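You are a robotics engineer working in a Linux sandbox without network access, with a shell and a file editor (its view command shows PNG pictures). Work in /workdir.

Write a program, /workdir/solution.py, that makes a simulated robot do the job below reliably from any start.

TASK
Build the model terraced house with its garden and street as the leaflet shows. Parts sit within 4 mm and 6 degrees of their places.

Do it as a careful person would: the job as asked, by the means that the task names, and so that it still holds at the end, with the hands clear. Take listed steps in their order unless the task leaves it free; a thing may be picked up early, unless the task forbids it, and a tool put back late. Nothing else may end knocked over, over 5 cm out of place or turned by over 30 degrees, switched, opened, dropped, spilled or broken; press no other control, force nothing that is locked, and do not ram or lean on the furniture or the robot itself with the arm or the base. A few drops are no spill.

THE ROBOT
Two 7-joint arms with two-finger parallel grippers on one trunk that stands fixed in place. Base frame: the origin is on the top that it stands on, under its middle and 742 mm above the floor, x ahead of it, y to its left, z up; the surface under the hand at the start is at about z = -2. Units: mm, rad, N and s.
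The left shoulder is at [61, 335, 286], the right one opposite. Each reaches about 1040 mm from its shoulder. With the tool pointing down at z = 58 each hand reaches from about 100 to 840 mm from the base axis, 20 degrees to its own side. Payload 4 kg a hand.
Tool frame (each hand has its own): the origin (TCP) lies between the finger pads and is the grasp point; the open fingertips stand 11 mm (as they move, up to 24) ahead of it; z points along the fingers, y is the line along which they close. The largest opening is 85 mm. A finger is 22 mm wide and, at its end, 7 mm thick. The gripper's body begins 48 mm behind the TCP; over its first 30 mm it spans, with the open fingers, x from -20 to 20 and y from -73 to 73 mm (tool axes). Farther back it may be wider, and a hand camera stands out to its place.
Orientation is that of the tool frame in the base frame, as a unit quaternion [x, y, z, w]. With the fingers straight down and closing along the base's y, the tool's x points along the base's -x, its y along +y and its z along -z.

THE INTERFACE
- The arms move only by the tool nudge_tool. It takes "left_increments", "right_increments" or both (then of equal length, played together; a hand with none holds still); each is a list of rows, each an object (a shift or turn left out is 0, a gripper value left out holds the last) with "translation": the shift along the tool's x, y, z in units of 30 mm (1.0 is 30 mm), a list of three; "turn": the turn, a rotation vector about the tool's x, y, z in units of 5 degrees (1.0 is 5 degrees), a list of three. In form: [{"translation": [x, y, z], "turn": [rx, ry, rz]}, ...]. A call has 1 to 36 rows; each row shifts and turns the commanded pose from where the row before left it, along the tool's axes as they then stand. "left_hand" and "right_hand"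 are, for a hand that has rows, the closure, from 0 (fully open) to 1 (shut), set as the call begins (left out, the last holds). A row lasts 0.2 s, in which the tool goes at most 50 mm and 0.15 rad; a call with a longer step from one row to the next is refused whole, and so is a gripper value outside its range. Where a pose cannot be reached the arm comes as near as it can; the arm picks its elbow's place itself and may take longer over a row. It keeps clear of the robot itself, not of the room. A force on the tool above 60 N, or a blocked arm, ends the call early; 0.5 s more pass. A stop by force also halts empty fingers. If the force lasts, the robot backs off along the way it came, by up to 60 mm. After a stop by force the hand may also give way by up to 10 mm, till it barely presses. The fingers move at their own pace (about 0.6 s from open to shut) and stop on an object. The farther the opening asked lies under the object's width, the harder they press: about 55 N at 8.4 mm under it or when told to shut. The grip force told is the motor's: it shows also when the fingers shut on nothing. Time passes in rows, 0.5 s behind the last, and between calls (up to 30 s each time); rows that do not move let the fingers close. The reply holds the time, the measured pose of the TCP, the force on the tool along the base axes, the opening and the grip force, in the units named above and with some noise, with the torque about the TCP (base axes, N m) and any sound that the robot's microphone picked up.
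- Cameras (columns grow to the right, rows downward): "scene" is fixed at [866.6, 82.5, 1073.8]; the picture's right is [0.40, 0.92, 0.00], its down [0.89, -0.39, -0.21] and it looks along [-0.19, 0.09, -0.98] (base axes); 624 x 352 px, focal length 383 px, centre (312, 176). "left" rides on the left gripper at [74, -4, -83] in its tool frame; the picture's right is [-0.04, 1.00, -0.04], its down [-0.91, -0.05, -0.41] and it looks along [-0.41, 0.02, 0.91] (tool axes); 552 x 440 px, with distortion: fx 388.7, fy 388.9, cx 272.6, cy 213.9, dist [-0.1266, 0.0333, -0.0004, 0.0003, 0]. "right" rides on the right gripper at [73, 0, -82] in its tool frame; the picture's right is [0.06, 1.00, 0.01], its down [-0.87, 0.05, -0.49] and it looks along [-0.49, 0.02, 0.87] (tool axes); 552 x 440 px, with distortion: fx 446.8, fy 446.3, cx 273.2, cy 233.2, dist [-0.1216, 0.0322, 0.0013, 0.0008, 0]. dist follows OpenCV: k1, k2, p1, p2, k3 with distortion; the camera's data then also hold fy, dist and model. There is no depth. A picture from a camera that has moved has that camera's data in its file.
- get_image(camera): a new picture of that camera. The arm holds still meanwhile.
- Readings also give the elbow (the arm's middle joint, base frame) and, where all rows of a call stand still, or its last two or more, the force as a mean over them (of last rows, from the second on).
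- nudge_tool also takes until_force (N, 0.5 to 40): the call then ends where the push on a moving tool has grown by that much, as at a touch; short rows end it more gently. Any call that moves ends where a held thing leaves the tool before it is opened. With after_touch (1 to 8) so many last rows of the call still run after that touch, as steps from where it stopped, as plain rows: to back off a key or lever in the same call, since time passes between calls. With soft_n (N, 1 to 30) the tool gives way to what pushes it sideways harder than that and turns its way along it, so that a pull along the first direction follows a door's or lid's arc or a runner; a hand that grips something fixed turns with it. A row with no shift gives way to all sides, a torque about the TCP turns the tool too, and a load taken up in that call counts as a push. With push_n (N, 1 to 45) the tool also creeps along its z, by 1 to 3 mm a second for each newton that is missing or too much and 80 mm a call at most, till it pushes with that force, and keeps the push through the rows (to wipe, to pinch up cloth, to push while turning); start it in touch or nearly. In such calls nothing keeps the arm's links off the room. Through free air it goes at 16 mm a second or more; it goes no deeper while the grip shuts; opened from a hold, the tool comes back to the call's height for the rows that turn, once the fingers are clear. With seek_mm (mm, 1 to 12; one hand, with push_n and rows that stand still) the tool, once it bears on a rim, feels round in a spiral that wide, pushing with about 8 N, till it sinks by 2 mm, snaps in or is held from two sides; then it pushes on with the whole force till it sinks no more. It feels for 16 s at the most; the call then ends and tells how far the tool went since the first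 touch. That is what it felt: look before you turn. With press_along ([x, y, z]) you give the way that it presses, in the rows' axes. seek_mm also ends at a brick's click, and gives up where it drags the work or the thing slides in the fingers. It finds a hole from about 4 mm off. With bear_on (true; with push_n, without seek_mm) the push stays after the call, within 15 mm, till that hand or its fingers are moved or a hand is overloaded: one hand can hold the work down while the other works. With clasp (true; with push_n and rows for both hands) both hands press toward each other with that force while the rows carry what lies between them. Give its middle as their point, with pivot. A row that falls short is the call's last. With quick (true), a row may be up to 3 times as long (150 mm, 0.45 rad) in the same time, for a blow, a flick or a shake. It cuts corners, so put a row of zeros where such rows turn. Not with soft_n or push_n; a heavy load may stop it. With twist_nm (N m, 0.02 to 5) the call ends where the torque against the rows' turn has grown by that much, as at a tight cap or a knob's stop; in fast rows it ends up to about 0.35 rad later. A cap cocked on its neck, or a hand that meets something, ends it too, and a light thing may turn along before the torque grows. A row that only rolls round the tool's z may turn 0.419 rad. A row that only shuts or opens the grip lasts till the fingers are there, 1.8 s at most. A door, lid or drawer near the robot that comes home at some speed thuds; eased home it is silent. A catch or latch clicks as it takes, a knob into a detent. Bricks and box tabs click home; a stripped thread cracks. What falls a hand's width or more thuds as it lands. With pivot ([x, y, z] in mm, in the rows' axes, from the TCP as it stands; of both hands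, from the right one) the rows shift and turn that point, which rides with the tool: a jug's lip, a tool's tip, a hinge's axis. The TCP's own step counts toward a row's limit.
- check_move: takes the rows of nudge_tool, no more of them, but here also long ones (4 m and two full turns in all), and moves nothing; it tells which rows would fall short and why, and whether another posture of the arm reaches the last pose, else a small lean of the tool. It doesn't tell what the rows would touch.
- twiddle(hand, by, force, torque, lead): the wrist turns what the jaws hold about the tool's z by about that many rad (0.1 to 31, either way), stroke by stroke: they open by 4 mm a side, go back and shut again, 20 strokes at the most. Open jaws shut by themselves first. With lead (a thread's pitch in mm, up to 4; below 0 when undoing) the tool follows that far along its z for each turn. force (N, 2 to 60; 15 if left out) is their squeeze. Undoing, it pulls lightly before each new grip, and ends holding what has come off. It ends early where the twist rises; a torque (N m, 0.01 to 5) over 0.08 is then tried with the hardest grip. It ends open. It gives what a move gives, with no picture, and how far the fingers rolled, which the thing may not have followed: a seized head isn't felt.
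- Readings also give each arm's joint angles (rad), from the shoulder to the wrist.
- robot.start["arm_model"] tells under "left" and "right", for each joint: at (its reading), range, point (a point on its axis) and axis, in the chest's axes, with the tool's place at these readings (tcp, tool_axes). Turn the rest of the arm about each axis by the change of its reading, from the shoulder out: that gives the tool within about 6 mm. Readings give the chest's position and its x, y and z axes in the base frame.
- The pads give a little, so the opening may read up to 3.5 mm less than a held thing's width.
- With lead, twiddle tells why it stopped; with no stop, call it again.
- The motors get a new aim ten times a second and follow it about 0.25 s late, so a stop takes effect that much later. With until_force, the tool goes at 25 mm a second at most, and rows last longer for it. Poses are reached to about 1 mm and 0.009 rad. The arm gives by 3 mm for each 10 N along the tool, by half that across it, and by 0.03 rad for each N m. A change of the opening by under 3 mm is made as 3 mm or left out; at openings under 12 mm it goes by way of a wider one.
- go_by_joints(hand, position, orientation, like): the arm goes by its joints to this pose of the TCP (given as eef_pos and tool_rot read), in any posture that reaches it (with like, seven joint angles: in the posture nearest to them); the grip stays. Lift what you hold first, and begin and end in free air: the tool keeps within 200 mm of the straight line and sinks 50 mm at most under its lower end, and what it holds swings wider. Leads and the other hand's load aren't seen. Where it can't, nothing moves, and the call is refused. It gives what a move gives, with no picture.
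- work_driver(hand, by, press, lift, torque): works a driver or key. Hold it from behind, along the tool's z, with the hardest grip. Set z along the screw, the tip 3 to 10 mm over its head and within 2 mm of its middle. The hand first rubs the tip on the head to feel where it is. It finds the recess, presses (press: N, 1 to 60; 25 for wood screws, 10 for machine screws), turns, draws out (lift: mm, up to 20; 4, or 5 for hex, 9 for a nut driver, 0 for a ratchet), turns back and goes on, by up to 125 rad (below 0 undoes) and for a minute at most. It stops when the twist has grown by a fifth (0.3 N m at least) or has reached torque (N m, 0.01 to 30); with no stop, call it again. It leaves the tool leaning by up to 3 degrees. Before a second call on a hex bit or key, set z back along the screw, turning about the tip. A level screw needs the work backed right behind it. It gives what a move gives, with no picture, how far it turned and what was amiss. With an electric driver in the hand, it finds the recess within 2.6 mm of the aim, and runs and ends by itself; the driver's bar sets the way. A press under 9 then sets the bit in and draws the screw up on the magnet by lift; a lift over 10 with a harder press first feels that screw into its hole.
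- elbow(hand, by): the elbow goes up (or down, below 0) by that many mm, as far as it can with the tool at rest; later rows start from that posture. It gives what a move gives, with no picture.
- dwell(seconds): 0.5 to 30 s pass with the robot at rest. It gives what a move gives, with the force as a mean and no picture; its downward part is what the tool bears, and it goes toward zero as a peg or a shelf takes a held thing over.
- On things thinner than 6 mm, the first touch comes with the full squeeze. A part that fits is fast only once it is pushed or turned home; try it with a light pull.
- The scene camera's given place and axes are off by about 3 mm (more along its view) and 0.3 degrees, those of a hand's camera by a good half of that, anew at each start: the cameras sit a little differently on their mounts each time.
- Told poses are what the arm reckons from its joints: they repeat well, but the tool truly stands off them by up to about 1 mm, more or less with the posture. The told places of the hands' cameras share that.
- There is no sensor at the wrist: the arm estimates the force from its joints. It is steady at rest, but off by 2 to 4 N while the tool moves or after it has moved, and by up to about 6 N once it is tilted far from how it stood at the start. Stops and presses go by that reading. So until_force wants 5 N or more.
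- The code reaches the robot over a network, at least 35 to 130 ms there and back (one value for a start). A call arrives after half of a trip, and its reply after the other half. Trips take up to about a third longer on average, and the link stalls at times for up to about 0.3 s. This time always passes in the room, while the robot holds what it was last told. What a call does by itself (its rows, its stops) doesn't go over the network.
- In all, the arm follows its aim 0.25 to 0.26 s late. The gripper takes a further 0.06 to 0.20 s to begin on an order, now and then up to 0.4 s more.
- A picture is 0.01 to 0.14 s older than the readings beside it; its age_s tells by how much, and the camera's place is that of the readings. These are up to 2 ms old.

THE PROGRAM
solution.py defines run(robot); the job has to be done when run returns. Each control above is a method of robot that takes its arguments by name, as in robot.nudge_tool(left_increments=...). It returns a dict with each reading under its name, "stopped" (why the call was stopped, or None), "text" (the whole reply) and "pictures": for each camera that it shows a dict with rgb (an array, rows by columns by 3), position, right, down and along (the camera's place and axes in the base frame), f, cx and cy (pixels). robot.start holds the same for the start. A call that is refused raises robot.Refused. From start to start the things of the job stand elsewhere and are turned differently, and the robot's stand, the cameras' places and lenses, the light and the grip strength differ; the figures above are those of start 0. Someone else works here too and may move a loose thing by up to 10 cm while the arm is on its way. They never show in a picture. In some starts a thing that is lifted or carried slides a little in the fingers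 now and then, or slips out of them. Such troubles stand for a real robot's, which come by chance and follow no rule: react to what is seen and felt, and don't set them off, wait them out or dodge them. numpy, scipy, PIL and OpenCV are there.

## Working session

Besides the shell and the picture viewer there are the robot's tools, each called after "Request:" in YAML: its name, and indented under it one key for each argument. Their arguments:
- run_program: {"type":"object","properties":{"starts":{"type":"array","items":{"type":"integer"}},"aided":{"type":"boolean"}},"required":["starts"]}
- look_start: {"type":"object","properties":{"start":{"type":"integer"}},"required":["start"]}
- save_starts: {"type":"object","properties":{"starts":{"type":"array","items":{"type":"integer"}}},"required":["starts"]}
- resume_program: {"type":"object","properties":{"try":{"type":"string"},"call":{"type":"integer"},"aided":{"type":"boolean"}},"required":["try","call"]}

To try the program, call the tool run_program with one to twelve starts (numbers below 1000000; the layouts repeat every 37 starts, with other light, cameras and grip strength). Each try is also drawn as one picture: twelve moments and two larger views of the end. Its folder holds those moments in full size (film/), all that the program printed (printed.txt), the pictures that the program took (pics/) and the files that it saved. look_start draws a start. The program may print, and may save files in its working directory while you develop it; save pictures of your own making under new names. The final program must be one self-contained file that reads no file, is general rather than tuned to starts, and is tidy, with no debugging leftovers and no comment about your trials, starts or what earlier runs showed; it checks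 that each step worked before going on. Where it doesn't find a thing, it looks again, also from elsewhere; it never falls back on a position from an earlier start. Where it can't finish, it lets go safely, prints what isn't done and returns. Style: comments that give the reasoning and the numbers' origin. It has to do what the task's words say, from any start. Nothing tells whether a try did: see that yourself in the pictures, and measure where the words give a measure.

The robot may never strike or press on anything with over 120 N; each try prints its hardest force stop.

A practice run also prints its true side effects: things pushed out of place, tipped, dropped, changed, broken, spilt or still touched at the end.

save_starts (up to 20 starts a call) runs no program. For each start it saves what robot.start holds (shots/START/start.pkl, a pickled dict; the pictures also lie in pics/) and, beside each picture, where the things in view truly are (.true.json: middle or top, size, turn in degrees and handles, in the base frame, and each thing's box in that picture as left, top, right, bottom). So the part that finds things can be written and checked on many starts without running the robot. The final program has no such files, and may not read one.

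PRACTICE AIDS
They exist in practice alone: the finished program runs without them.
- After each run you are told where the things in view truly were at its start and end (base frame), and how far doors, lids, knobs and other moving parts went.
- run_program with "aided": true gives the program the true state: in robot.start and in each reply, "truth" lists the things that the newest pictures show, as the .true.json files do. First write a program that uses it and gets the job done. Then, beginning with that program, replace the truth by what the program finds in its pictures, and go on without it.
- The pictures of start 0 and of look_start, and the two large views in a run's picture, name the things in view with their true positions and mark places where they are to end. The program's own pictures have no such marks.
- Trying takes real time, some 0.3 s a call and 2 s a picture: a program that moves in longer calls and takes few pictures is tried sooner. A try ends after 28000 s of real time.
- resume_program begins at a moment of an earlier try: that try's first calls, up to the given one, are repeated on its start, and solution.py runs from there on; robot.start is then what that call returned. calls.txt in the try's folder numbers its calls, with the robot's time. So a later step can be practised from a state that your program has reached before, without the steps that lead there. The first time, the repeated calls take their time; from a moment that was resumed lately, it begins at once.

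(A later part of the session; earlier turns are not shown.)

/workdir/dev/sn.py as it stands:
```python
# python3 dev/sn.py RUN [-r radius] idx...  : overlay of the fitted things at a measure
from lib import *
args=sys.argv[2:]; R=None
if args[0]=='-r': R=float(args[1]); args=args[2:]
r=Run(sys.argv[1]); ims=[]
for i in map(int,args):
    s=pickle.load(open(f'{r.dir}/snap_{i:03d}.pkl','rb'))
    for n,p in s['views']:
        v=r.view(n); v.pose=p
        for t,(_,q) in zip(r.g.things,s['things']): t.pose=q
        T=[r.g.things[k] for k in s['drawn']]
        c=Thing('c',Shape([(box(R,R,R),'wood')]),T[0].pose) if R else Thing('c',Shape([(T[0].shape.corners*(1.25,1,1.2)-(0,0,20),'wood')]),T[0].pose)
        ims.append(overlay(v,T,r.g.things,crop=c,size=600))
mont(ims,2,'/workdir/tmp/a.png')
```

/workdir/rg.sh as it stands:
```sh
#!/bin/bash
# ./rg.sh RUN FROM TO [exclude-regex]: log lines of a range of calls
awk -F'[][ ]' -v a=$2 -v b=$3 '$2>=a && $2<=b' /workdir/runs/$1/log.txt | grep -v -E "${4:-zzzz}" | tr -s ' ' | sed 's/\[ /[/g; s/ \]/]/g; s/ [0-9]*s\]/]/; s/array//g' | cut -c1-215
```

Request:
run_program:
  starts: [148,149,150,151,152,153,154,155,156,157,158,159]

```text
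start 148: the program ran to its end; ended at 1413 s after 855 calls; force stops 0; side effects: none; picture: runs/031_start148/film.png
truly, at the start (base frame, mm): model house plot middle [550.0, 170.0, 77.0], turned 92.0 degrees; yard wall middle [582.0, -46.0, 38.0], turned -83.0 degrees; front door wall middle [542.0, -31.0, 38.0], turned 104.0 degrees; two window wall middle [455.0, -53.0, 38.0], turned -88.0 degrees; two window wall middle [670.0, -47.0, 38.0], turned 92.0 degrees; plain brick wall middle [602.0, -196.0, 38.0], turned -88.0 degrees; plain brick wall middle [674.0, -194.0, 38.0], turned 91.0 degrees; plain brick wall middle [460.0, -208.0, 38.0], turned -89.0 degrees; plain brick wall middle [509.0, -196.0, 38.0], turned -93.0 degrees; bay window middle [652.0, 384.0, 29.0], turned -177.0 degrees; bay roof middle [600.0, 341.0, 12.0], turned -134.0 degrees; slate roof middle [443.0, 411.0, 49.0], turned 76.0 degrees; chimney stack middle [651.0, 515.0, 18.0], turned -149.0 degrees; chimney pot middle [635.0, -127.0, 16.0], turned 169.0 degrees; chimney pot middle [720.0, 243.0, 16.0], turned -144.0 degrees; tiled path middle [706.0, 531.0, 11.0], turned 171.0 degrees
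truly, at the end (base frame, mm): model house plot middle [549.0, 170.0, 77.0], turned 92.0 degrees; front door wall middle [559.0, 170.0, 50.0], turned 92.0 degrees; two window wall middle [559.0, 170.0, 115.0], turned 92.0 degrees; bay window middle [574.0, 197.0, 41.0], turned 92.0 degrees; bay roof middle [575.0, 197.0, 69.0], turned 91.0 degrees; slate roof middle [511.0, 168.0, 184.0], turned 92.0 degrees; chimney stack middle [513.0, 102.0, 206.0], turned -88.0 degrees; chimney pot middle [503.0, 101.0, 227.0], turned 6.0 degrees; chimney pot middle [524.0, 102.0, 227.0], turned 125.0 degrees; tiled path middle [586.0, 137.0, 23.0], turned -89.0 degrees; garden railing middle [612.0, 191.0, 33.0], turned -89.0 degrees; garden railing middle [615.0, 89.0, 33.0], turned -88.0 degrees; street lamp middle [640.0, 234.0, 58.0], turned 21.0 degrees; pillar box middle [645.0, 88.0, 37.0], turned -153.0 degrees; garden tree middle [591.0, 272.0, 53.0], turned -45.0 degrees
The house is built.
real 2488 cpu 246 sim 1413 pics 192

start 149: the program ran to its end; ended at 1427 s after 850 calls; force stops 0; side effects: none; picture: runs/031_start149/film.png
truly, at the start (base frame, mm): model house plot middle [507.0, 91.0, 66.0], turned 99.0 degrees; yard wall middle [521.0, -133.0, 30.0], turned -104.0 degrees; front door wall middle [471.0, -132.0, 30.0], turned 85.0 degrees; two window wall middle [385.0, -143.0, 30.0], turned -92.0 degrees; two window wall middle [592.0, -130.0, 30.0], turned 73.0 degrees; plain brick wall middle [507.0, -278.0, 30.0], turned -110.0 degrees; plain brick wall middle [578.0, -284.0, 30.0], turned 90.0 degrees; plain brick wall middle [404.0, -274.0, 30.0], turned -97.0 degrees; plain brick wall middle [485.0, -256.0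, 30.0], turned -106.0 degrees; bay window middle [632.0, 256.0, 21.0], turned -75.0 degrees; bay roof middle [582.0, 316.0, 4.0], turned 75.0 degrees; slate roof middle [393.0, 324.0, 39.0], turned -148.0 degrees; chimney stack middle [517.0, 361.0, 11.0], turned -59.0 degrees; chimney pot middle [507.0, -54.0, 8.0], turned 32.0 degrees; chimney pot middle [662.0, 33.0, 8.0], turned -74.0 degrees; tiled path middle [649.0, 525.0, -3.0], turned -179.0 degrees
truly, at the end (base frame, mm): model house plot middle [507.0, 91.0, 66.0], turned 99.0 degrees; front door wall middle [516.0, 92.0, 41.0], turned 99.0 degrees; two window wall middle [516.0, 92.0, 102.0], turned 99.0 degrees; plain brick wall middle [481.0, 20.0, 41.0], turned -171.0 degrees; bay window middle [526.0, 119.0, 32.0], turned 100.0 degrees; bay roof middle [527.0, 120.0, 59.0], turned 99.0 degrees; slate roof middle [470.0, 83.0, 168.0], turned 99.0 degrees; chimney stack middle [480.0, 21.0, 188.0], turned -81.0 degrees; chimney pot middle [470.0, 20.0, 208.0], turned -48.0 degrees; chimney pot middle [491.0, 23.0, 208.0], turned 108.0 degrees; tiled path middle [545.0, 64.0, 15.0], turned -81.0 degrees; garden railing middle [579.0, 23.0, 25.0], turned 99.0 degrees; garden railing middle [563.0, 119.0, 25.0], turned -81.0 degrees; street lamp middle [584.0, 162.0, 49.0], turned 132.0 degrees; pillar box middle [608.0, 27.0, 28.0], turned -92.0 degrees; garden tree middle [533.0, 191.0, 43.0], turned -120.0 degrees
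The house is built.
real 2338 cpu 223 sim 1427 pics 186

start 150: the program ran to its end; ended at 1436 s after 867 calls; force stops 0; side effects: none; picture: runs/031_start150/film.png
truly, at the start (base frame, mm): model house plot middle [524.0, 168.0, 74.0], turned 91.0 degrees; yard wall middle [541.0, -29.0, 37.0], turned -87.0 degrees; front door wall middle [610.0, -39.0, 37.0], turned 97.0 degrees; two window wall middle [477.0, -33.0, 37.0], turned -93.0 degrees; two window wall middle [666.0, -37.0, 37.0], turned 93.0 degrees; plain brick wall middle [580.0, -185.0, 37.0], turned -90.0 degrees; plain brick wall middle [673.0, -167.0, 37.0], turned -87.0 degrees; plain brick wall middle [492.0, -166.0, 37.0], turned -103.0 degrees; plain brick wall middle [537.0, -175.0, 37.0], turned -87.0 degrees; bay window middle [605.0, 344.0, 28.0], turned 59.0 degrees; bay roof middle [431.0, 558.0, 12.0], turned 164.0 degrees; slate roof middle [471.0, 396.0, 48.0], turned 177.0 degrees; chimney stack middle [619.0, 554.0, 18.0], turned -100.0 degrees; chimney pot middle [714.0, 63.0, 16.0], turned 93.0 degrees; tiled path middle [538.0, 629.0, 4.0], turned -88.0 degrees; garden railing middle [632.0, 462.0, 21.0], turned -39.0 degrees
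truly, at the end (base frame, mm): model house plot middle [524.0, 168.0, 74.0], turned 91.0 degrees; front door wall middle [534.0, 168.0, 49.0], turned 91.0 degrees; two window wall middle [534.0, 168.0, 110.0], turned 91.0 degrees; plain brick wall middle [487.0, 102.0, 49.0], turned 1.0 degrees; plain brick wall middle [486.0, 234.0, 49.0], turned -179.0 degrees; plain brick wall middle [486.0, 235.0, 110.0], turned -179.0 degrees; bay window middle [548.0, 195.0, 40.0], turned 91.0 degrees; bay roof middle [549.0, 194.0, 67.0], turned 91.0 degrees; slate roof middle [487.0, 168.0, 176.0], turned 91.0 degrees; chimney stack middle [488.0, 105.0, 197.0], turned -89.0 degrees; chimney pot middle [498.0, 105.0, 217.0], turned -77.0 degrees; chimney pot middle [478.0, 105.0, 217.0], turned 121.0 degrees; tiled path middle [559.0, 137.0, 23.0], turned 91.0 degrees; garden railing middle [586.0, 90.0, 33.0], turned -89.0 degrees; garden railing middle [585.0, 188.0, 33.0], turned -89.0 degrees; street lamp middle [613.0, 228.0, 56.0], turned -99.0 degrees
The house is built.
real 2342 cpu 245 sim 1436 pics 192

start 151: the program ran to its end; ended at 2127 s after 1268 calls; force stops 0; side effects: none; picture: runs/031_start151/film.png
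truly, at the start (base frame, mm): model house plot middle [565.0, 85.0, 71.0], turned 89.0 degrees; yard wall middle [451.0, -131.0, 34.0], turned -87.0 degrees; front door wall middle [589.0, -126.0, 34.0], turned 92.0 degrees; two window wall middle [671.0, -132.0, 34.0], turned -90.0 degrees; two window wall middle [532.0, -133.0, 34.0], turned -90.0 degrees; plain brick wall middle [586.0, -263.0, 34.0], turned -104.0 degrees; plain brick wall middle [672.0, -274.0, 34.0], turned -90.0 degrees; plain brick wall middle [437.0, -268.0, 34.0], turned -82.0 degrees; plain brick wall middle [520.0, -287.0, 34.0], turned -78.0 degrees; bay window middle [711.0, 147.0, 24.0], turned -68.0 degrees; bay roof middle [696.0, 309.0, 8.0], turned -119.0 degrees; slate roof middle [499.0, 316.0, 44.0], turned 132.0 degrees; chimney stack middle [607.0, 400.0, 14.0], turned -121.0 degrees; chimney pot middle [561.0, -78.0, 11.0], turned 70.0 degrees; chimney pot middle [617.0, 247.0, 11.0], turned -109.0 degrees; tiled path middle [609.0, 480.0, 7.0], turned -15.0 degrees
truly, at the end (base frame, mm): model house plot middle [565.0, 84.0, 71.0], turned 89.0 degrees; front door wall middle [574.0, 84.0, 45.0], turned 89.0 degrees; bay window middle [590.0, 110.0, 36.0], turned 89.0 degrees; bay roof middle [590.0, 110.0, 63.0], turned 89.0 degrees; slate roof middle [527.0, 83.0, 175.0], turned 89.0 degrees; chimney stack middle [526.0, 19.0, 196.0], turned -91.0 degrees; chimney pot middle [515.0, 19.0, 216.0], turned -102.0 degrees; chimney pot middle [536.0, 18.0, 216.0], turned 6.0 degrees; tiled path middle [599.0, 51.0, 19.0], turned -91.0 degrees; garden railing middle [626.0, 103.0, 29.0], turned 89.0 degrees; garden railing middle [626.0, 4.0, 29.0], turned -91.0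 degrees; street lamp middle [657.0, 143.0, 53.0], turned 0.0 degrees; pillar box middle [656.0, 2.0, 32.0], turned 48.0 degrees; garden tree middle [609.0, 183.0, 48.0], turned 81.0 degrees; small blue t-shirt middle [193.0, 525.0, 26.0], its own corners (two of the hem, then the upper outer ends) [[188.0, 604.0, -4.0], [197.0, 532.0, -4.0], [95.0, 475.0, -4.0], [270.0, 580.0, -4.0]], the middle of its top edge [171.0, 441.0, 0.0], 21% lying open
The house is built.
real 3123 cpu 395 sim 2126 pics 269

start 152: the program ran to its end; ended at 1455 s after 887 calls; force stops 0; side effects: none; picture: runs/031_start152/film.png
truly, at the start (base frame, mm): model house plot middle [520.0, 175.0, 68.0], turned 85.0 degrees; yard wall middle [475.0, -56.0, 32.0], turned -90.0 degrees; front door wall middle [574.0, -54.0, 32.0], turned -100.0 degrees; two window wall middle [407.0, -45.0, 32.0], turned -94.0 degrees; two window wall middle [617.0, -54.0, 32.0], turned -94.0 degrees; plain brick wall middle [578.0, -179.0, 32.0], turned -76.0 degrees; plain brick wall middle [620.0, -196.0, 32.0], turned -94.0 degrees; plain brick wall middle [397.0, -201.0, 32.0], turned -89.0 degrees; plain brick wall middle [467.0, -198.0, 32.0], turned -88.0 degrees; bay window middle [704.0, 52.0, 23.0], turned -33.0 degrees; bay roof middle [610.0, 356.0, 6.0], turned 165.0 degrees; slate roof middle [498.0, 409.0, 42.0], turned 145.0 degrees; chimney stack middle [607.0, 464.0, 12.0], turned -15.0 degrees; chimney pot middle [678.0, 203.0, 10.0], turned 60.0 degrees; chimney pot middle [658.0, 180.0, 10.0], turned 99.0 degrees; tiled path middle [709.0, 541.0, 6.0], turned 10.0 degrees
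truly, at the end (base frame, mm): model house plot middle [520.0, 175.0, 68.0], turned 85.0 degrees; front door wall middle [530.0, 175.0, 43.0], turned 85.0 degrees; plain brick wall middle [477.0, 114.0, 43.0], turned 175.0 degrees; bay window middle [546.0, 198.0, 34.0], turned 84.0 degrees; bay roof middle [547.0, 198.0, 61.0], turned 85.0 degrees; slate roof middle [483.0, 178.0, 170.0], turned 85.0 degrees; chimney stack middle [478.0, 115.0, 190.0], turned -95.0 degrees; chimney pot middle [468.0, 116.0, 210.0], turned -132.0 degrees; chimney pot middle [489.0, 114.0, 210.0], turned 50.0 degrees; tiled path middle [551.0, 140.0, 17.0], turned 85.0 degrees; garden railing middle [581.0, 189.0, 27.0], turned 85.0 degrees; garden railing middle [573.0, 91.0, 27.0], turned 85.0 degrees; street lamp middle [613.0, 226.0, 50.0], turned -33.0 degrees; pillar box middle [602.0, 88.0, 30.0], turned -49.0 degrees; garden tree middle [570.0, 267.0, 45.0], turned -170.0 degrees; small blue t-shirt middle [199.0, 626.0, 25.0], its own corners (two of the hem, then the upper outer ends) [[200.0, 706.0, -5.0], [204.0, 633.0, -5.0], [98.0, 583.0, -6.0], [279.0, 676.0, -6.0]], the middle of its top edge [172.0, 544.0, -2.0], 21% lying open
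The house is built.
real 2394 cpu 248 sim 1455 pics 198

start 153: the program ran to its end; ended at 1442 s after 859 calls; force stops 0; side effects: none; picture: runs/031_start153/film.png
truly, at the start (base frame, mm): model house plot middle [537.0, 52.0, 77.0], turned 85.0 degrees; yard wall middle [495.0, -147.0, 38.0], turned 84.0 degrees; front door wall middle [400.0, -141.0, 38.0], turned -96.0 degrees; two window wall middle [623.0, -176.0, 38.0], turned -97.0 degrees; two window wall middle [567.0, -155.0, 38.0], turned 84.0 degrees; plain brick wall middle [524.0, -300.0, 38.0], turned -85.0 degrees; plain brick wall middle [639.0, -306.0, 38.0], turned -99.0 degrees; plain brick wall middle [393.0, -304.0, 38.0], turned -87.0 degrees; plain brick wall middle [495.0, -275.0, 38.0], turned -92.0 degrees; bay window middle [651.0, 201.0, 28.0], turned -35.0 degrees; bay roof middle [710.0, 257.0, 11.0], turned -175.0 degrees; slate roof middle [515.0, 319.0, 49.0], turned 111.0 degrees; chimney stack middle [632.0, 338.0, 17.0], turned 44.0 degrees; chimney pot middle [688.0, 76.0, 15.0], turned -2.0 degrees; chimney pot middle [671.0, 17.0, 15.0], turned -34.0 degrees; tiled path middle [737.0, 426.0, 10.0], turned -95.0 degrees
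truly, at the end (base frame, mm): model house plot middle [537.0, 52.0, 77.0], turned 85.0 degrees; front door wall middle [548.0, 52.0, 50.0], turned 85.0 degrees; two window wall middle [548.0, 51.0, 115.0], turned -95.0 degrees; bay window middle [565.0, 77.0, 40.0], turned 85.0 degrees; bay roof middle [566.0, 76.0, 69.0], turned 85.0 degrees; slate roof middle [498.0, 55.0, 184.0], turned 85.0 degrees; chimney stack middle [492.0, -12.0, 206.0], turned 85.0 degrees; chimney pot middle [502.0, -12.0, 227.0], turned -58.0 degrees; chimney pot middle [481.0, -11.0, 227.0], turned 128.0 degrees; tiled path middle [571.0, 16.0, 22.0], turned 85.0 degrees; garden railing middle [603.0, 66.0, 33.0], turned 85.0 degrees; garden railing middle [594.0, -36.0, 33.0], turned 85.0 degrees; street lamp middle [636.0, 106.0, 58.0], turned 114.0 degrees; pillar box middle [624.0, -40.0, 36.0], turned 61.0 degrees; garden tree middle [590.0, 149.0, 52.0], turned -127.0 degrees; small blue t-shirt middle [238.0, 553.0, 29.0], its own corners (two of the hem, then the upper outer ends) [[242.0, 633.0, -1.0], [242.0, 560.0, -1.0], [135.0, 515.0, -2.0], [320.0, 600.0, -2.0]], the middle of its top edge [206.0, 473.0, 2.0], 21% lying open
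The house is built.
real 2474 cpu 268 sim 1442 pics 192

start 154: the program ran to its end; ended at 1379 s after 852 calls; force stops 0; side effects: none; picture: runs/031_start154/film.png
truly, at the start (base frame, mm): model house plot middle [516.0, 40.0, 73.0], turned 82.0 degrees; yard wall middle [493.0, -193.0, 34.0], turned 88.0 degrees; front door wall middle [539.0, -183.0, 34.0], turned -91.0 degrees; two window wall middle [422.0, -190.0, 34.0], turned 88.0 degrees; two window wall middle [612.0, -192.0, 34.0], turned -86.0 degrees; plain brick wall middle [536.0, -349.0, 34.0], turned -99.0 degrees; plain brick wall middle [603.0, -357.0, 34.0], turned -75.0 degrees; plain brick wall middle [404.0, -343.0, 34.0], turned -94.0 degrees; plain brick wall middle [506.0, -332.0, 34.0], turned -103.0 degrees; bay window middle [553.0, 191.0, 25.0], turned -5.0 degrees; bay roof middle [665.0, 14.0, 7.0], turned -13.0 degrees; slate roof middle [404.0, 273.0, 45.0], turned 177.0 degrees; chimney stack middle [587.0, 345.0, 14.0], turned -107.0 degrees; chimney pot middle [677.0, -254.0, 11.0], turned -119.0 degrees; chimney pot middle [621.0, 207.0, 11.0], turned -161.0 degrees; tiled path middle [631.0, 450.0, 7.0], turned 176.0 degrees
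truly, at the end (base frame, mm): model house plot middle [515.0, 40.0, 73.0], turned 82.0 degrees; front door wall middle [525.0, 39.0, 46.0], turned 82.0 degrees; two window wall middle [524.0, 39.0, 110.0], turned -98.0 degrees; bay window middle [543.0, 63.0, 37.0], turned 82.0 degrees; bay roof middle [544.0, 64.0, 65.0], turned 82.0 degrees; slate roof middle [476.0, 44.0, 180.0], turned 82.0 degrees; chimney stack middle [467.0, -21.0, 201.0], turned -98.0 degrees; chimney pot middle [478.0, -23.0, 222.0], turned 26.0 degrees; chimney pot middle [457.0, -21.0, 222.0], turned -24.0 degrees; tiled path middle [546.0, 2.0, 19.0], turned 82.0 degrees; garden railing middle [581.0, 52.0, 29.0], turned 82.0 degrees; garden railing middle [567.0, -51.0, 29.0], turned -98.0 degrees; street lamp middle [615.0, 89.0, 54.0], turned 76.0 degrees; pillar box middle [597.0, -56.0, 33.0], turned -27.0 degrees; garden tree middle [573.0, 134.0, 48.0], turned -96.0 degrees; small blue t-shirt middle [186.0, 486.0, 26.0], its own corners (two of the hem, then the upper outer ends) [[184.0, 565.0, -5.0], [190.0, 492.0, -5.0], [85.0, 440.0, -5.0], [265.0, 537.0, -5.0]], the middle of its top edge [160.0, 403.0, -1.0], 21% lying open
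The house is built.
real 2490 cpu 268 sim 1379 pics 188

start 155: the program ran to its end; ended at 1569 s after 970 calls; force stops 0; side effects: none; picture: runs/031_start155/film.png
truly, at the start (base frame, mm): model house plot middle [486.0, 68.0, 65.0], turned 82.0 degrees; yard wall middle [366.0, -154.0, 28.0], turned 91.0 degrees; front door wall middle [541.0, -166.0, 28.0], turned 95.0 degrees; two window wall middle [578.0, -176.0, 28.0], turned -76.0 degrees; two window wall middle [446.0, -160.0, 28.0], turned -83.0 degrees; plain brick wall middle [513.0, -297.0, 28.0], turned -89.0 degrees; plain brick wall middle [573.0, -308.0, 28.0], turned -93.0 degrees; plain brick wall middle [393.0, -299.0, 28.0], turned 89.0 degrees; plain brick wall middle [460.0, -300.0, 28.0], turned 89.0 degrees; bay window middle [497.0, 216.0, 20.0], turned 53.0 degrees; bay roof middle [569.0, 245.0, 3.0], turned -28.0 degrees; slate roof middle [388.0, 293.0, 39.0], turned -97.0 degrees; chimney stack middle [567.0, 414.0, 9.0], turned -20.0 degrees; chimney pot middle [656.0, -45.0, 7.0], turned 72.0 degrees; chimney pot middle [624.0, -215.0, 7.0], turned 134.0 degrees; tiled path middle [491.0, 536.0, -5.0], turned -8.0 degrees
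truly, at the end (base frame, mm): model house plot middle [487.0, 69.0, 65.0], turned 82.0 degrees; front door wall middle [495.0, 68.0, 39.0], turned 82.0 degrees; two window wall middle [496.0, 67.0, 100.0], turned -98.0 degrees; bay window middle [514.0, 90.0, 31.0], turned 82.0 degrees; bay roof middle [515.0, 90.0, 57.0], turned 82.0 degrees; slate roof middle [451.0, 72.0, 165.0], turned 82.0 degrees; chimney stack middle [442.0, 11.0, 185.0], turned -98.0 degrees; chimney pot middle [452.0, 10.0, 204.0], turned 56.0 degrees; chimney pot middle [432.0, 12.0, 204.0], turned 154.0 degrees; tiled path middle [515.0, 33.0, 14.0], turned 82.0 degrees; garden railing middle [534.0, -17.0, 24.0], turned -98.0 degrees; garden railing middle [548.0, 79.0, 24.0], turned 82.0 degrees; street lamp middle [581.0, 113.0, 47.0], turned -45.0 degrees; pillar box middle [563.0, -22.0, 27.0], turned 129.0 degrees; garden tree middle [541.0, 157.0, 42.0], turned -126.0 degrees
The house is built.
real 2520 cpu 290 sim 1569 pics 217

start 156: the program ran to its end; ended at 1392 s after 864 calls; force stops 0; side effects: none; picture: runs/031_start156/film.png
truly, at the start (base frame, mm): model house plot middle [548.0, 88.0, 73.0], turned 99.0 degrees; yard wall middle [659.0, -109.0, 36.0], turned 110.0 degrees; front door wall middle [456.0, -127.0, 36.0], turned -78.0 degrees; two window wall middle [614.0, -116.0, 36.0], turned 94.0 degrees; two window wall middle [525.0, -125.0, 36.0], turned -105.0 degrees; plain brick wall middle [641.0, -243.0, 36.0], turned -69.0 degrees; plain brick wall middle [679.0, -272.0, 36.0], turned -72.0 degrees; plain brick wall middle [465.0, -261.0, 36.0], turned -86.0 degrees; plain brick wall middle [573.0, -254.0, 36.0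], turned -81.0 degrees; bay window middle [709.0, 170.0, 27.0], turned -111.0 degrees; bay roof middle [566.0, 340.0, 10.0], turned 41.0 degrees; slate roof middle [441.0, 292.0, 46.0], turned -86.0 degrees; chimney stack middle [544.0, 396.0, 16.0], turned -30.0 degrees; chimney pot middle [685.0, 285.0, 14.0], turned -79.0 degrees; chimney pot middle [561.0, 278.0, 14.0], turned 32.0 degrees; tiled path middle [503.0, 492.0, 10.0], turned 133.0 degrees
truly, at the end (base frame, mm): model house plot middle [548.0, 88.0, 73.0], turned 99.0 degrees; front door wall middle [558.0, 90.0, 47.0], turned 99.0 degrees; two window wall middle [558.0, 89.0, 108.0], turned -81.0 degrees; plain brick wall middle [522.0, 16.0, 47.0], turned -171.0 degrees; bay window middle [568.0, 116.0, 38.0], turned 99.0 degrees; bay roof middle [569.0, 117.0, 65.0], turned 99.0 degrees; slate roof middle [513.0, 81.0, 174.0], turned 100.0 degrees; chimney stack middle [524.0, 19.0, 195.0], turned -80.0 degrees; chimney pot middle [534.0, 21.0, 215.0], turned -101.0 degrees; chimney pot middle [514.0, 17.0, 215.0], turned 9.0 degrees; tiled path middle [587.0, 62.0, 21.0], turned 100.0 degrees; garden railing middle [605.0, 116.0, 31.0], turned -81.0 degrees; garden railing middle [621.0, 20.0, 31.0], turned 99.0 degrees; street lamp middle [627.0, 160.0, 55.0], turned -39.0 degrees; pillar box middle [650.0, 23.0, 34.0], turned -145.0 degrees; garden tree middle [574.0, 189.0, 49.0], turned 144.0 degrees
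The house is built.
real 2360 cpu 249 sim 1392 pics 194

start 157: the program ran to its end; ended at 1897 s after 1151 calls; force stops 0; side effects: none; picture: runs/031_start157/film.png
truly, at the start (base frame, mm): model house plot middle [539.0, 149.0, 75.0], turned 83.0 degrees; yard wall middle [603.0, -76.0, 37.0], turned -95.0 degrees; front door wall middle [640.0, -87.0, 37.0], turned -85.0 degrees; two window wall middle [432.0, -53.0, 37.0], turned -107.0 degrees; two window wall middle [517.0, -76.0, 37.0], turned -93.0 degrees; plain brick wall middle [592.0, -217.0, 37.0], turned -93.0 degrees; plain brick wall middle [651.0, -226.0, 37.0], turned -93.0 degrees; plain brick wall middle [456.0, -198.0, 37.0], turned -85.0 degrees; plain brick wall middle [493.0, -202.0, 37.0], turned -88.0 degrees; bay window middle [659.0, 364.0, 28.0], turned -66.0 degrees; bay roof middle [608.0, 376.0, 10.0], turned -109.0 degrees; slate roof middle [508.0, 381.0, 48.0], turned 90.0 degrees; chimney stack middle [640.0, 441.0, 17.0], turned 144.0 degrees; chimney pot middle [554.0, -105.0, 14.0], turned 33.0 degrees; chimney pot middle [679.0, -59.0, 14.0], turned -113.0 degrees; tiled path middle [558.0, 558.0, 10.0], turned -118.0 degrees
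truly, at the end (base frame, mm): model house plot middle [539.0, 149.0, 75.0], turned 83.0 degrees; front door wall middle [549.0, 149.0, 48.0], turned 83.0 degrees; two window wall middle [550.0, 149.0, 112.0], turned 83.0 degrees; bay window middle [568.0, 172.0, 39.0], turned 83.0 degrees; bay roof middle [569.0, 172.0, 67.0], turned 84.0 degrees; slate roof middle [502.0, 152.0, 180.0], turned 83.0 degrees; chimney stack middle [495.0, 87.0, 201.0], turned 84.0 degrees; chimney pot middle [506.0, 85.0, 222.0], turned -145.0 degrees; chimney pot middle [484.0, 88.0, 222.0], turned 52.0 degrees; tiled path middle [571.0, 112.0, 22.0], turned 83.0 degrees; garden railing middle [591.0, 61.0, 32.0], turned -97.0 degrees; garden railing middle [603.0, 162.0, 32.0], turned -97.0 degrees; street lamp middle [638.0, 199.0, 56.0], turned 1.0 degrees; pillar box middle [622.0, 56.0, 35.0], turned 175.0 degrees; garden tree middle [595.0, 243.0, 51.0], turned 152.0 degrees; small blue t-shirt middle [216.0, 603.0, 29.0], its own corners (two of the hem, then the upper outer ends) [[215.0, 682.0, -1.0], [220.0, 610.0, -1.0], [115.0, 558.0, -2.0], [295.0, 654.0, -2.0]], the middle of its top edge [189.0, 520.0, 2.0], 21% lying open
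The house is built.
real 3091 cpu 344 sim 1896 pics 266

start 158: the program ran to its end; ended at 1558 s after 960 calls; force stops 0; side effects: none; picture: runs/031_start158/film.png
truly, at the start (base frame, mm): model house plot middle [541.0, 67.0, 76.0], turned 92.0 degrees; yard wall middle [600.0, -125.0, 39.0], turned 92.0 degrees; front door wall middle [446.0, -134.0, 39.0], turned -80.0 degrees; two window wall middle [669.0, -133.0, 39.0], turned -88.0 degrees; two window wall middle [530.0, -127.0, 39.0], turned -88.0 degrees; plain brick wall middle [576.0, -270.0, 39.0], turned -71.0 degrees; plain brick wall middle [659.0, -265.0, 39.0], turned -83.0 degrees; plain brick wall middle [479.0, -268.0, 39.0], turned -94.0 degrees; plain brick wall middle [534.0, -269.0, 39.0], turned -88.0 degrees; bay window middle [608.0, 281.0, 29.0], turned 172.0 degrees; bay roof middle [624.0, 340.0, 13.0], turned -54.0 degrees; slate roof middle [419.0, 292.0, 49.0], turned -178.0 degrees; chimney stack middle [421.0, 409.0, 19.0], turned -1.0 degrees; chimney pot middle [702.0, 139.0, 16.0], turned 4.0 degrees; chimney pot middle [680.0, 306.0, 16.0], turned -141.0 degrees; tiled path middle [560.0, 523.0, 10.0], turned 153.0 degrees
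truly, at the end (base frame, mm): model house plot middle [541.0, 67.0, 76.0], turned 92.0 degrees; front door wall middle [551.0, 68.0, 50.0], turned 92.0 degrees; two window wall middle [551.0, 68.0, 113.0], turned -88.0 degrees; bay window middle [565.0, 94.0, 41.0], turned 92.0 degrees; bay roof middle [565.0, 94.0, 68.0], turned 92.0 degrees; slate roof middle [504.0, 64.0, 180.0], turned 93.0 degrees; chimney stack middle [507.0, 0.0, 201.0], turned 93.0 degrees; chimney pot middle [518.0, 1.0, 222.0], turned -99.0 degrees; chimney pot middle [497.0, 0.0, 222.0], turned 174.0 degrees; tiled path middle [577.0, 36.0, 24.0], turned -87.0 degrees; garden railing middle [606.0, -11.0, 34.0], turned 92.0 degrees; garden railing middle [602.0, 89.0, 34.0], turned -87.0 degrees; street lamp middle [630.0, 131.0, 58.0], turned -98.0 degrees; pillar box middle [636.0, -11.0, 37.0], turned 105.0 degrees; garden tree middle [580.0, 167.0, 52.0], turned -42.0 degrees; small blue t-shirt middle [179.0, 524.0, 31.0], its own corners (two of the hem, then the upper outer ends) [[172.0, 603.0, 1.0], [182.0, 532.0, 1.0], [81.0, 473.0, 1.0], [254.0, 581.0, 1.0]], the middle of its top edge [158.0, 440.0, 5.0], 21% lying open
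The house is built.
real 2815 cpu 280 sim 1557 pics 234

start 159: the program ran to its end; ended at 1533 s after 958 calls; force stops 0; side effects: none; picture: runs/031_start159/film.png
truly, at the start (base frame, mm): model house plot middle [540.0, 93.0, 70.0], turned -172.0 degrees; yard wall middle [655.0, -160.0, 32.0], turned -88.0 degrees; front door wall middle [434.0, -127.0, 32.0], turned -84.0 degrees; two window wall middle [528.0, -131.0, 32.0], turned 85.0 degrees; two window wall middle [572.0, -130.0, 32.0], turned 65.0 degrees; plain brick wall middle [601.0, -276.0, 32.0], turned -91.0 degrees; plain brick wall middle [655.0, -288.0, 32.0], turned -95.0 degrees; plain brick wall middle [445.0, -269.0, 32.0], turned 85.0 degrees; plain brick wall middle [515.0, -275.0, 32.0], turned 85.0 degrees; bay window middle [776.0, 286.0, 23.0], turned 122.0 degrees; bay roof middle [785.0, 353.0, 6.0], turned 1.0 degrees; slate roof middle [491.0, 334.0, 43.0], turned 130.0 degrees; chimney stack middle [650.0, 470.0, 12.0], turned -22.0 degrees; chimney pot middle [706.0, -132.0, 10.0], turned -64.0 degrees; chimney pot middle [753.0, 208.0, 10.0], turned 173.0 degrees; tiled path middle [752.0, 442.0, 5.0], turned -7.0 degrees
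truly, at the end (base frame, mm): model house plot middle [540.0, 92.0, 70.0], turned -172.0 degrees; plain brick wall middle [614.0, 63.0, 107.0], turned -82.0 degrees; plain brick wall middle [614.0, 63.0, 44.0], turned -82.0 degrees; slate roof middle [545.0, 53.0, 176.0], turned -172.0 degrees; chimney stack middle [610.0, 63.0, 197.0], turned 7.0 degrees; chimney pot middle [612.0, 52.0, 218.0], turned 30.0 degrees; chimney pot middle [608.0, 73.0, 218.0], turned 105.0 degrees; tiled path middle [568.0, 131.0, 17.0], turned -172.0 degrees; garden railing middle [512.0, 151.0, 27.0], turned 8.0 degrees; garden railing middle [613.0, 165.0, 27.0], turned -173.0 degrees; street lamp middle [468.0, 175.0, 52.0], turned 171.0 degrees; pillar box middle [610.0, 196.0, 31.0], turned -99.0 degrees; garden tree middle [435.0, 123.0, 46.0], turned -175.0 degrees; small blue t-shirt middle [258.0, 561.0, 24.0], its own corners (two of the hem, then the upper outer ends) [[260.0, 640.0, -6.0], [262.0, 568.0, -6.0], [155.0, 521.0, -7.0], [339.0, 609.0, -7.0]], the middle of its top edge [227.0, 480.0, -3.0], 21% lying open
The house is built.
real 2583 cpu 263 sim 1532 pics 207
```

```bash
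cd /workdir; ls runs/031_start148 | grep -v "pkl" ; for d in runs/031_*; do echo "$(basename $d): $(grep -E 'MISHAP|shift|handover|rival' $d/log.txt | sed -E 's/^\[([0-9]+) [0-9]+s\] */\1 /; s/MISHAP the //; s/\[.*//' | tr '\n' ';' | cut -c1-600)"; done; echo; for d in runs/031_*; do grep "lower" $d/log.txt | awk '{if ($6>3.3) n++} END{printf "%d/%d ", n, NR}'; done
```

```text
calls.txt
film
film.png
log.txt
moves.txt
pics
printed.txt
solution.py
031_start148: 
031_start149: 
031_start150: 318 shift bay roof ;
031_start151: 101 plain wall has slipped out;165 plain wall has slipped out;644 roof has slipped out;852 railing has slipped out;877 rival (array(;944 shift railing ;968 shift railing ;973 railing is not where it was;1028 shift railing ;1052 shift railing ;
031_start152: 315 shift bay roof ;
031_start153: 
031_start154: 276 shift bay window ;
031_start155: 292 MISHAP there is no clear way for the left arm;679 pot has slipped out;
031_start156: 
031_start157: 782 pot does not go in;853 pot is not where it was;
031_start158: 
031_start159: 284 shift bay window ;342 shift bay roof ;371 bay roof is not where it was;

2/22 2/22 0/21 1/24 4/26 2/22 0/21 2/22 2/22 24/45 12/32 3/25 
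```

```bash
cd /workdir && ./rg.sh 031_start157 660 720 | cut -c1-230 | head -24; echo; grep -E "==|lower" runs/031_start158/log.txt | awk '/==/{n=$0} /lower/{if ($6>3.3) print n, $1,$6}' | tr -s ' ' | cut -c1-60
```

```text
[660] measure 149 part [0.48 -0.07 0.32] [-0.07 -0.36 0.02] host [-0.05 -0.16 -0.13] 0.11 side [-2.92 0.44 -0.9] g [0.45 0.42 0.41 0.25 0.26] m [0.31 0.11 0.67 0.5]
[661] off [1.25 -0.55 0.46] [-0.15 0.09 0.07]
[662] lower 14.2 left 14.2 [-0.6 0.1 -0.9] [-0.3 0.]
[666] measure 151 part [0.56 -0.15 0.29] [-0.23 -0.36 0.02] host [0.03 0.24 -0.18] -0.15 side [-2.79 0.63 -1.19] g [0.54 0.5 0.52 0.21 0.22] m [0.35 0.11 0.68 0.52]
[667] off [-1.21 0.16 0.11] [-0.13 -0.16 -0.14]
[668] lower 13.8 left 4.2 [0. 0.4 2.4] [-0.2 -0.2]
[669] lower 4.2 left 4.2 [0.1 -0.6 -0.8] [0.1 0.2]
[674] watch -0.88 [-286.59 -76.79 119.87]
[677] measure 153 part [0.68 -0.28 -0.06] [-0.44 -0.07 0.01] host [0.33 -0.28 -0.03] 0.2 side [-2.97 -0.87 -1.25] g [0.49 0.4 0.41 0.23 0.25] m [0.44 0. 0.67 0.44]
[680] measure 155 part [0.5 -0.16 0.24] [-0.25 -0.19 0.02] host [0.28 -0.26 0.18] 0.08 side [-2.51 -1.14 -1.21] g [0.34 0.32 0.31 0.3 0.28] m [0.34 0. 0.67 0.45]
[682] off [0.06 -0.35 0.12] [0.18 -0.28 0.15]
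[683] lower 13.8 left 13.8 [-0.5 -0.2 -1.8] [0. -0.2]
[687] measure 157 part [0.82 -0.29 -0.3] [-0.33 -0.18 0.02] host [-0.54 0.21 0.12] 0.05 side [-3.38 -1.05 -0.73] g [0.34 0.31 0.31 0.27 0.24] m [0.32 0. 0.66 0.45]
[691] off [0.14 0.06 0.46] [-0.22 0.01 0.]
[692] lower 14.2 left 3.5 [-0.4 0.1 2.2] [-0.3 1.1]
[693] lower 3.5 left 3.5 [0.4 -0.3 0.1] [0. 0.1]
[697] measure 159 part [0.72 -0.23 -0.12] [-0.26 -0.2 0.03] host [1.34 0.17 0.18] 0.12 side [-2.62 -0.87 -0.79] g [0.36 0.33 0.32 0.31 0.31] m [0.36 0. 0.67 0.45]
[700] measure 161 part [0.75 -0.23 -0.11] [-0.22 -0.2 0.01] host [-0.15 0.01 -0.19] 0.08 side [-3.02 -0.92 -0.86] g [0.31 0.28 0.31 0.29 0.3] m [0.31 0. 0.66 0.44]
[702] off [-0.26 -0.75 -0.46] [-0.21 0.01 -0.2]
[703] lower 13.3 left 3.7 [-2.5 0.4 2.6] [0.3 0.7]
[704] lower 3.7 left 3.7 [-0.4 -0.8 -0.4] [-0.1 -0.1]
[708] measure 163 part [0.65 -0.23 0.05] [-0.29 -0.15 -0.] host [1.79 -0.47 -0.02] -0.43 side [-2.96 -0.85 -1.07] g [0.41 0.34 0.34 0.35 0.36] m [0.36 0. 0.66 0.45]
[711] measure 165 part [0.68 -0.18 -0.] [-0.18 -0.2 0.01] host [0. -0.03 0.1] 0.09 side [-2.78 -0.84 -1.08] g [0.34 0.3 0.31 0.27 0.29] m [0.33 0. 0.66 0.45]
[712] off [2.56 -0.39 -0.33] [0.26 -0.17 0.12]

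[593 1029s] == pot [626 13.6
[593 1029s] == pot [640 14.1
[593 1029s] == pot [649 14.1
[593 1029s] == pot [656 4.5
[593 1029s] == pot [657 4.5
[593 1029s] == pot [670 13.8
[593 1029s] == pot [684 14.2
[593 1029s] == pot [694 13.8
[593 1029s] == pot [701 13.6
[593 1029s] == pot [709 5.0
[593 1029s] == pot [710 5.0
[593 1029s] == pot [732 12.1
```

```bash
cd /workdir && ./rg.sh 031_start157 615 660 measure | cut -c1-170 | head -14;  ./rg.sh 031_start157 780 960 measure | cut -c1-170 | head -40; echo; ./rg.sh 031_start158 590 630 | cut -c1-200 | head -10; cd dev; python3 sn.py 031_start157 -r 25 151 157
```

```text
[618] in place pot 137 1.02 [-0.51 -0.39 -0.06]
[623] == pot
[627] review pot 1.0 1.13 [0.02 0.45 -0.41] 139
[627] plan right [679.98 -59.42 14.35] w 14 tip [-3.83 0. 4.05] cost 1.14 0.28 z [-0.08 0.03 -1.]
[632] hover 140 1.19 [-0.02 0.15 0.] [-0. -0. -0.03]
[635] shut 13.1 14.3 [0.85 0.65 0.48]
[640] watch -1.05 [-286.59 76.79 119.87]
[650] off [-0.2 -0.24 -0.16] [0.14 0.12 0.06]
[651] lower 13.6 left 13.6 [0.3 0.1 -0.6] [0. 0.]
[655] off [-0.27 0.19 0.17] [0.13 0.16 0.04]
[656] lower 13.9 left 13.9 [0.2 0.5 0.6] [-0.2 -0.1]
[780] off [-1.07 -2.02 0.26] [-0.13 0.09 0.02]
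[781] lower 14.0 left 13.9 [0.4 0.3 0.5] [-0.4 -0.4]
[782] MISHAP the pot does not go in
[809] house 185 0.51 [2.71 1.04 -0.85]
[813] lower 19.4 left 0.4 [-0.5 -0.8 -0.1] [0. 0.3]
[844] find pot (([679.53, -58.17, 14.86]), ([0., 0., 1.]), 1.24)
[844] walls []
[844] == pot
[848] review pot 1.0 1.15 [-0.46 0.21 -0.3] 196
[848] plan right [679.53 -58.17 14.35] w 14 tip [-3.13 0. 3.56] cost 1.37 0.24 z [0. 0. -1.]
[853] hover 197 0.07 [-3.94 -2.64 0.] [0. 0. 0.04]
[853] MISHAP the pot is not where it was
[879] house 198 0.52 [-0.08 -0.18 0.28]
[905] find pot (([710.9 , 7.4 , 15.18]), ([0., 0., 1.]), 1.28)
[905] walls []
[905] == pot
[909] review pot 1.0 1.09 [0.36 -0.27 0.12] 209
[909] plan left [710.9 7.4 14.35] w 14 tip [-5.05 0. 5.06] cost 0.09 0.41 z [-0.26 -0.02 -0.97]
[914] hover 210 1.21 [0.33 0.63 0.] [0. 0. 0.07]
[917] shut 14.1 14.3 [-0.23 -0.47 -0.58]
[923] watch -1.03 [209.8 -209.8 119.87]
[930] off [-0.14 -0.03 0.02] [0.07 0.07 -0.25]
[932] lower 13.8 left 0.9 [1. -0.3 0.6] [0.1 -0.2]
[936] in place pot 215 1.13 [0.02 -0.14 0.34]
[941] == railing
[945] review railing 1.0 1.07 [0. 0. 0.] 217
[945] plan left [740.46 394.83 20.7] w 12 tip [5.92 0. 4.51] cost 0.21 0.21 z [0.03 0.26 -0.97]
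[950] hover 218 1.27 [-1.19 0.01 0.] [0. -0. 0.13]
[955] shut 11.6 11.7 [0.32 -0.2 -1.95]
[960] watch -2.42 [-286.43 -165.37 206.67]

[593] == pot
[597] review pot 1.0 1.09 [0.15 0.05 0.13] 135
[597] plan left [679.71 305.76 15.88] w 14 tip [-3.12 0. 3.28] cost 0.0 0.22 z [0. 0. -1.]
[602] hover 136 1.16 [-1.19 -1.1 0.] [0. 0. -0.04]
[605] shut 14.1 14.0 [0.02 -0.41 0.09]
[610] watch -1.6 [191.89 -191.89 169.57]
[613] measure 137 part [1.31 -0.18 -1.99] [-0.02 -0.01 0.] host [0.04 0.09 -0.08] 0.1 side [2.7 -4.2 -0.01] g [0.63 0.53 0.56 0.19 0.18] m [0.43 0.2 0.68 0.58]
[616] measure 139 part [0.59 0.01 -0.91] [0.16 -0.21 0.01] host [0.29 -0.22 -0.15] 0.11 side [2.93 -4.37 -0.74] g [0.33 0.3 0.29 0.12 0.14] m [0.32 0.01 0.66 0.59]
[619] measure 141 part [2.07 -0.31 -3.06] [0.01 0.1 -0.] host [0.16 0.05 -0.29] -0.03 side [3.01 -4.27 -1.14] g [0.35 0.37 0.39 0.12 0.14] m [0.3 0.14 0.67 0.59]
[622] measure 143 part [-0.07 0.11 0.15] [0.05 -0.47 0.02] host [0.41 -0.02 -0.31] -0.01 side [2.97 -3.84 -2.03] g [0.32 0.3 0.3 0.12 0.12] m [0.28 0. 0.68 0.59]
```

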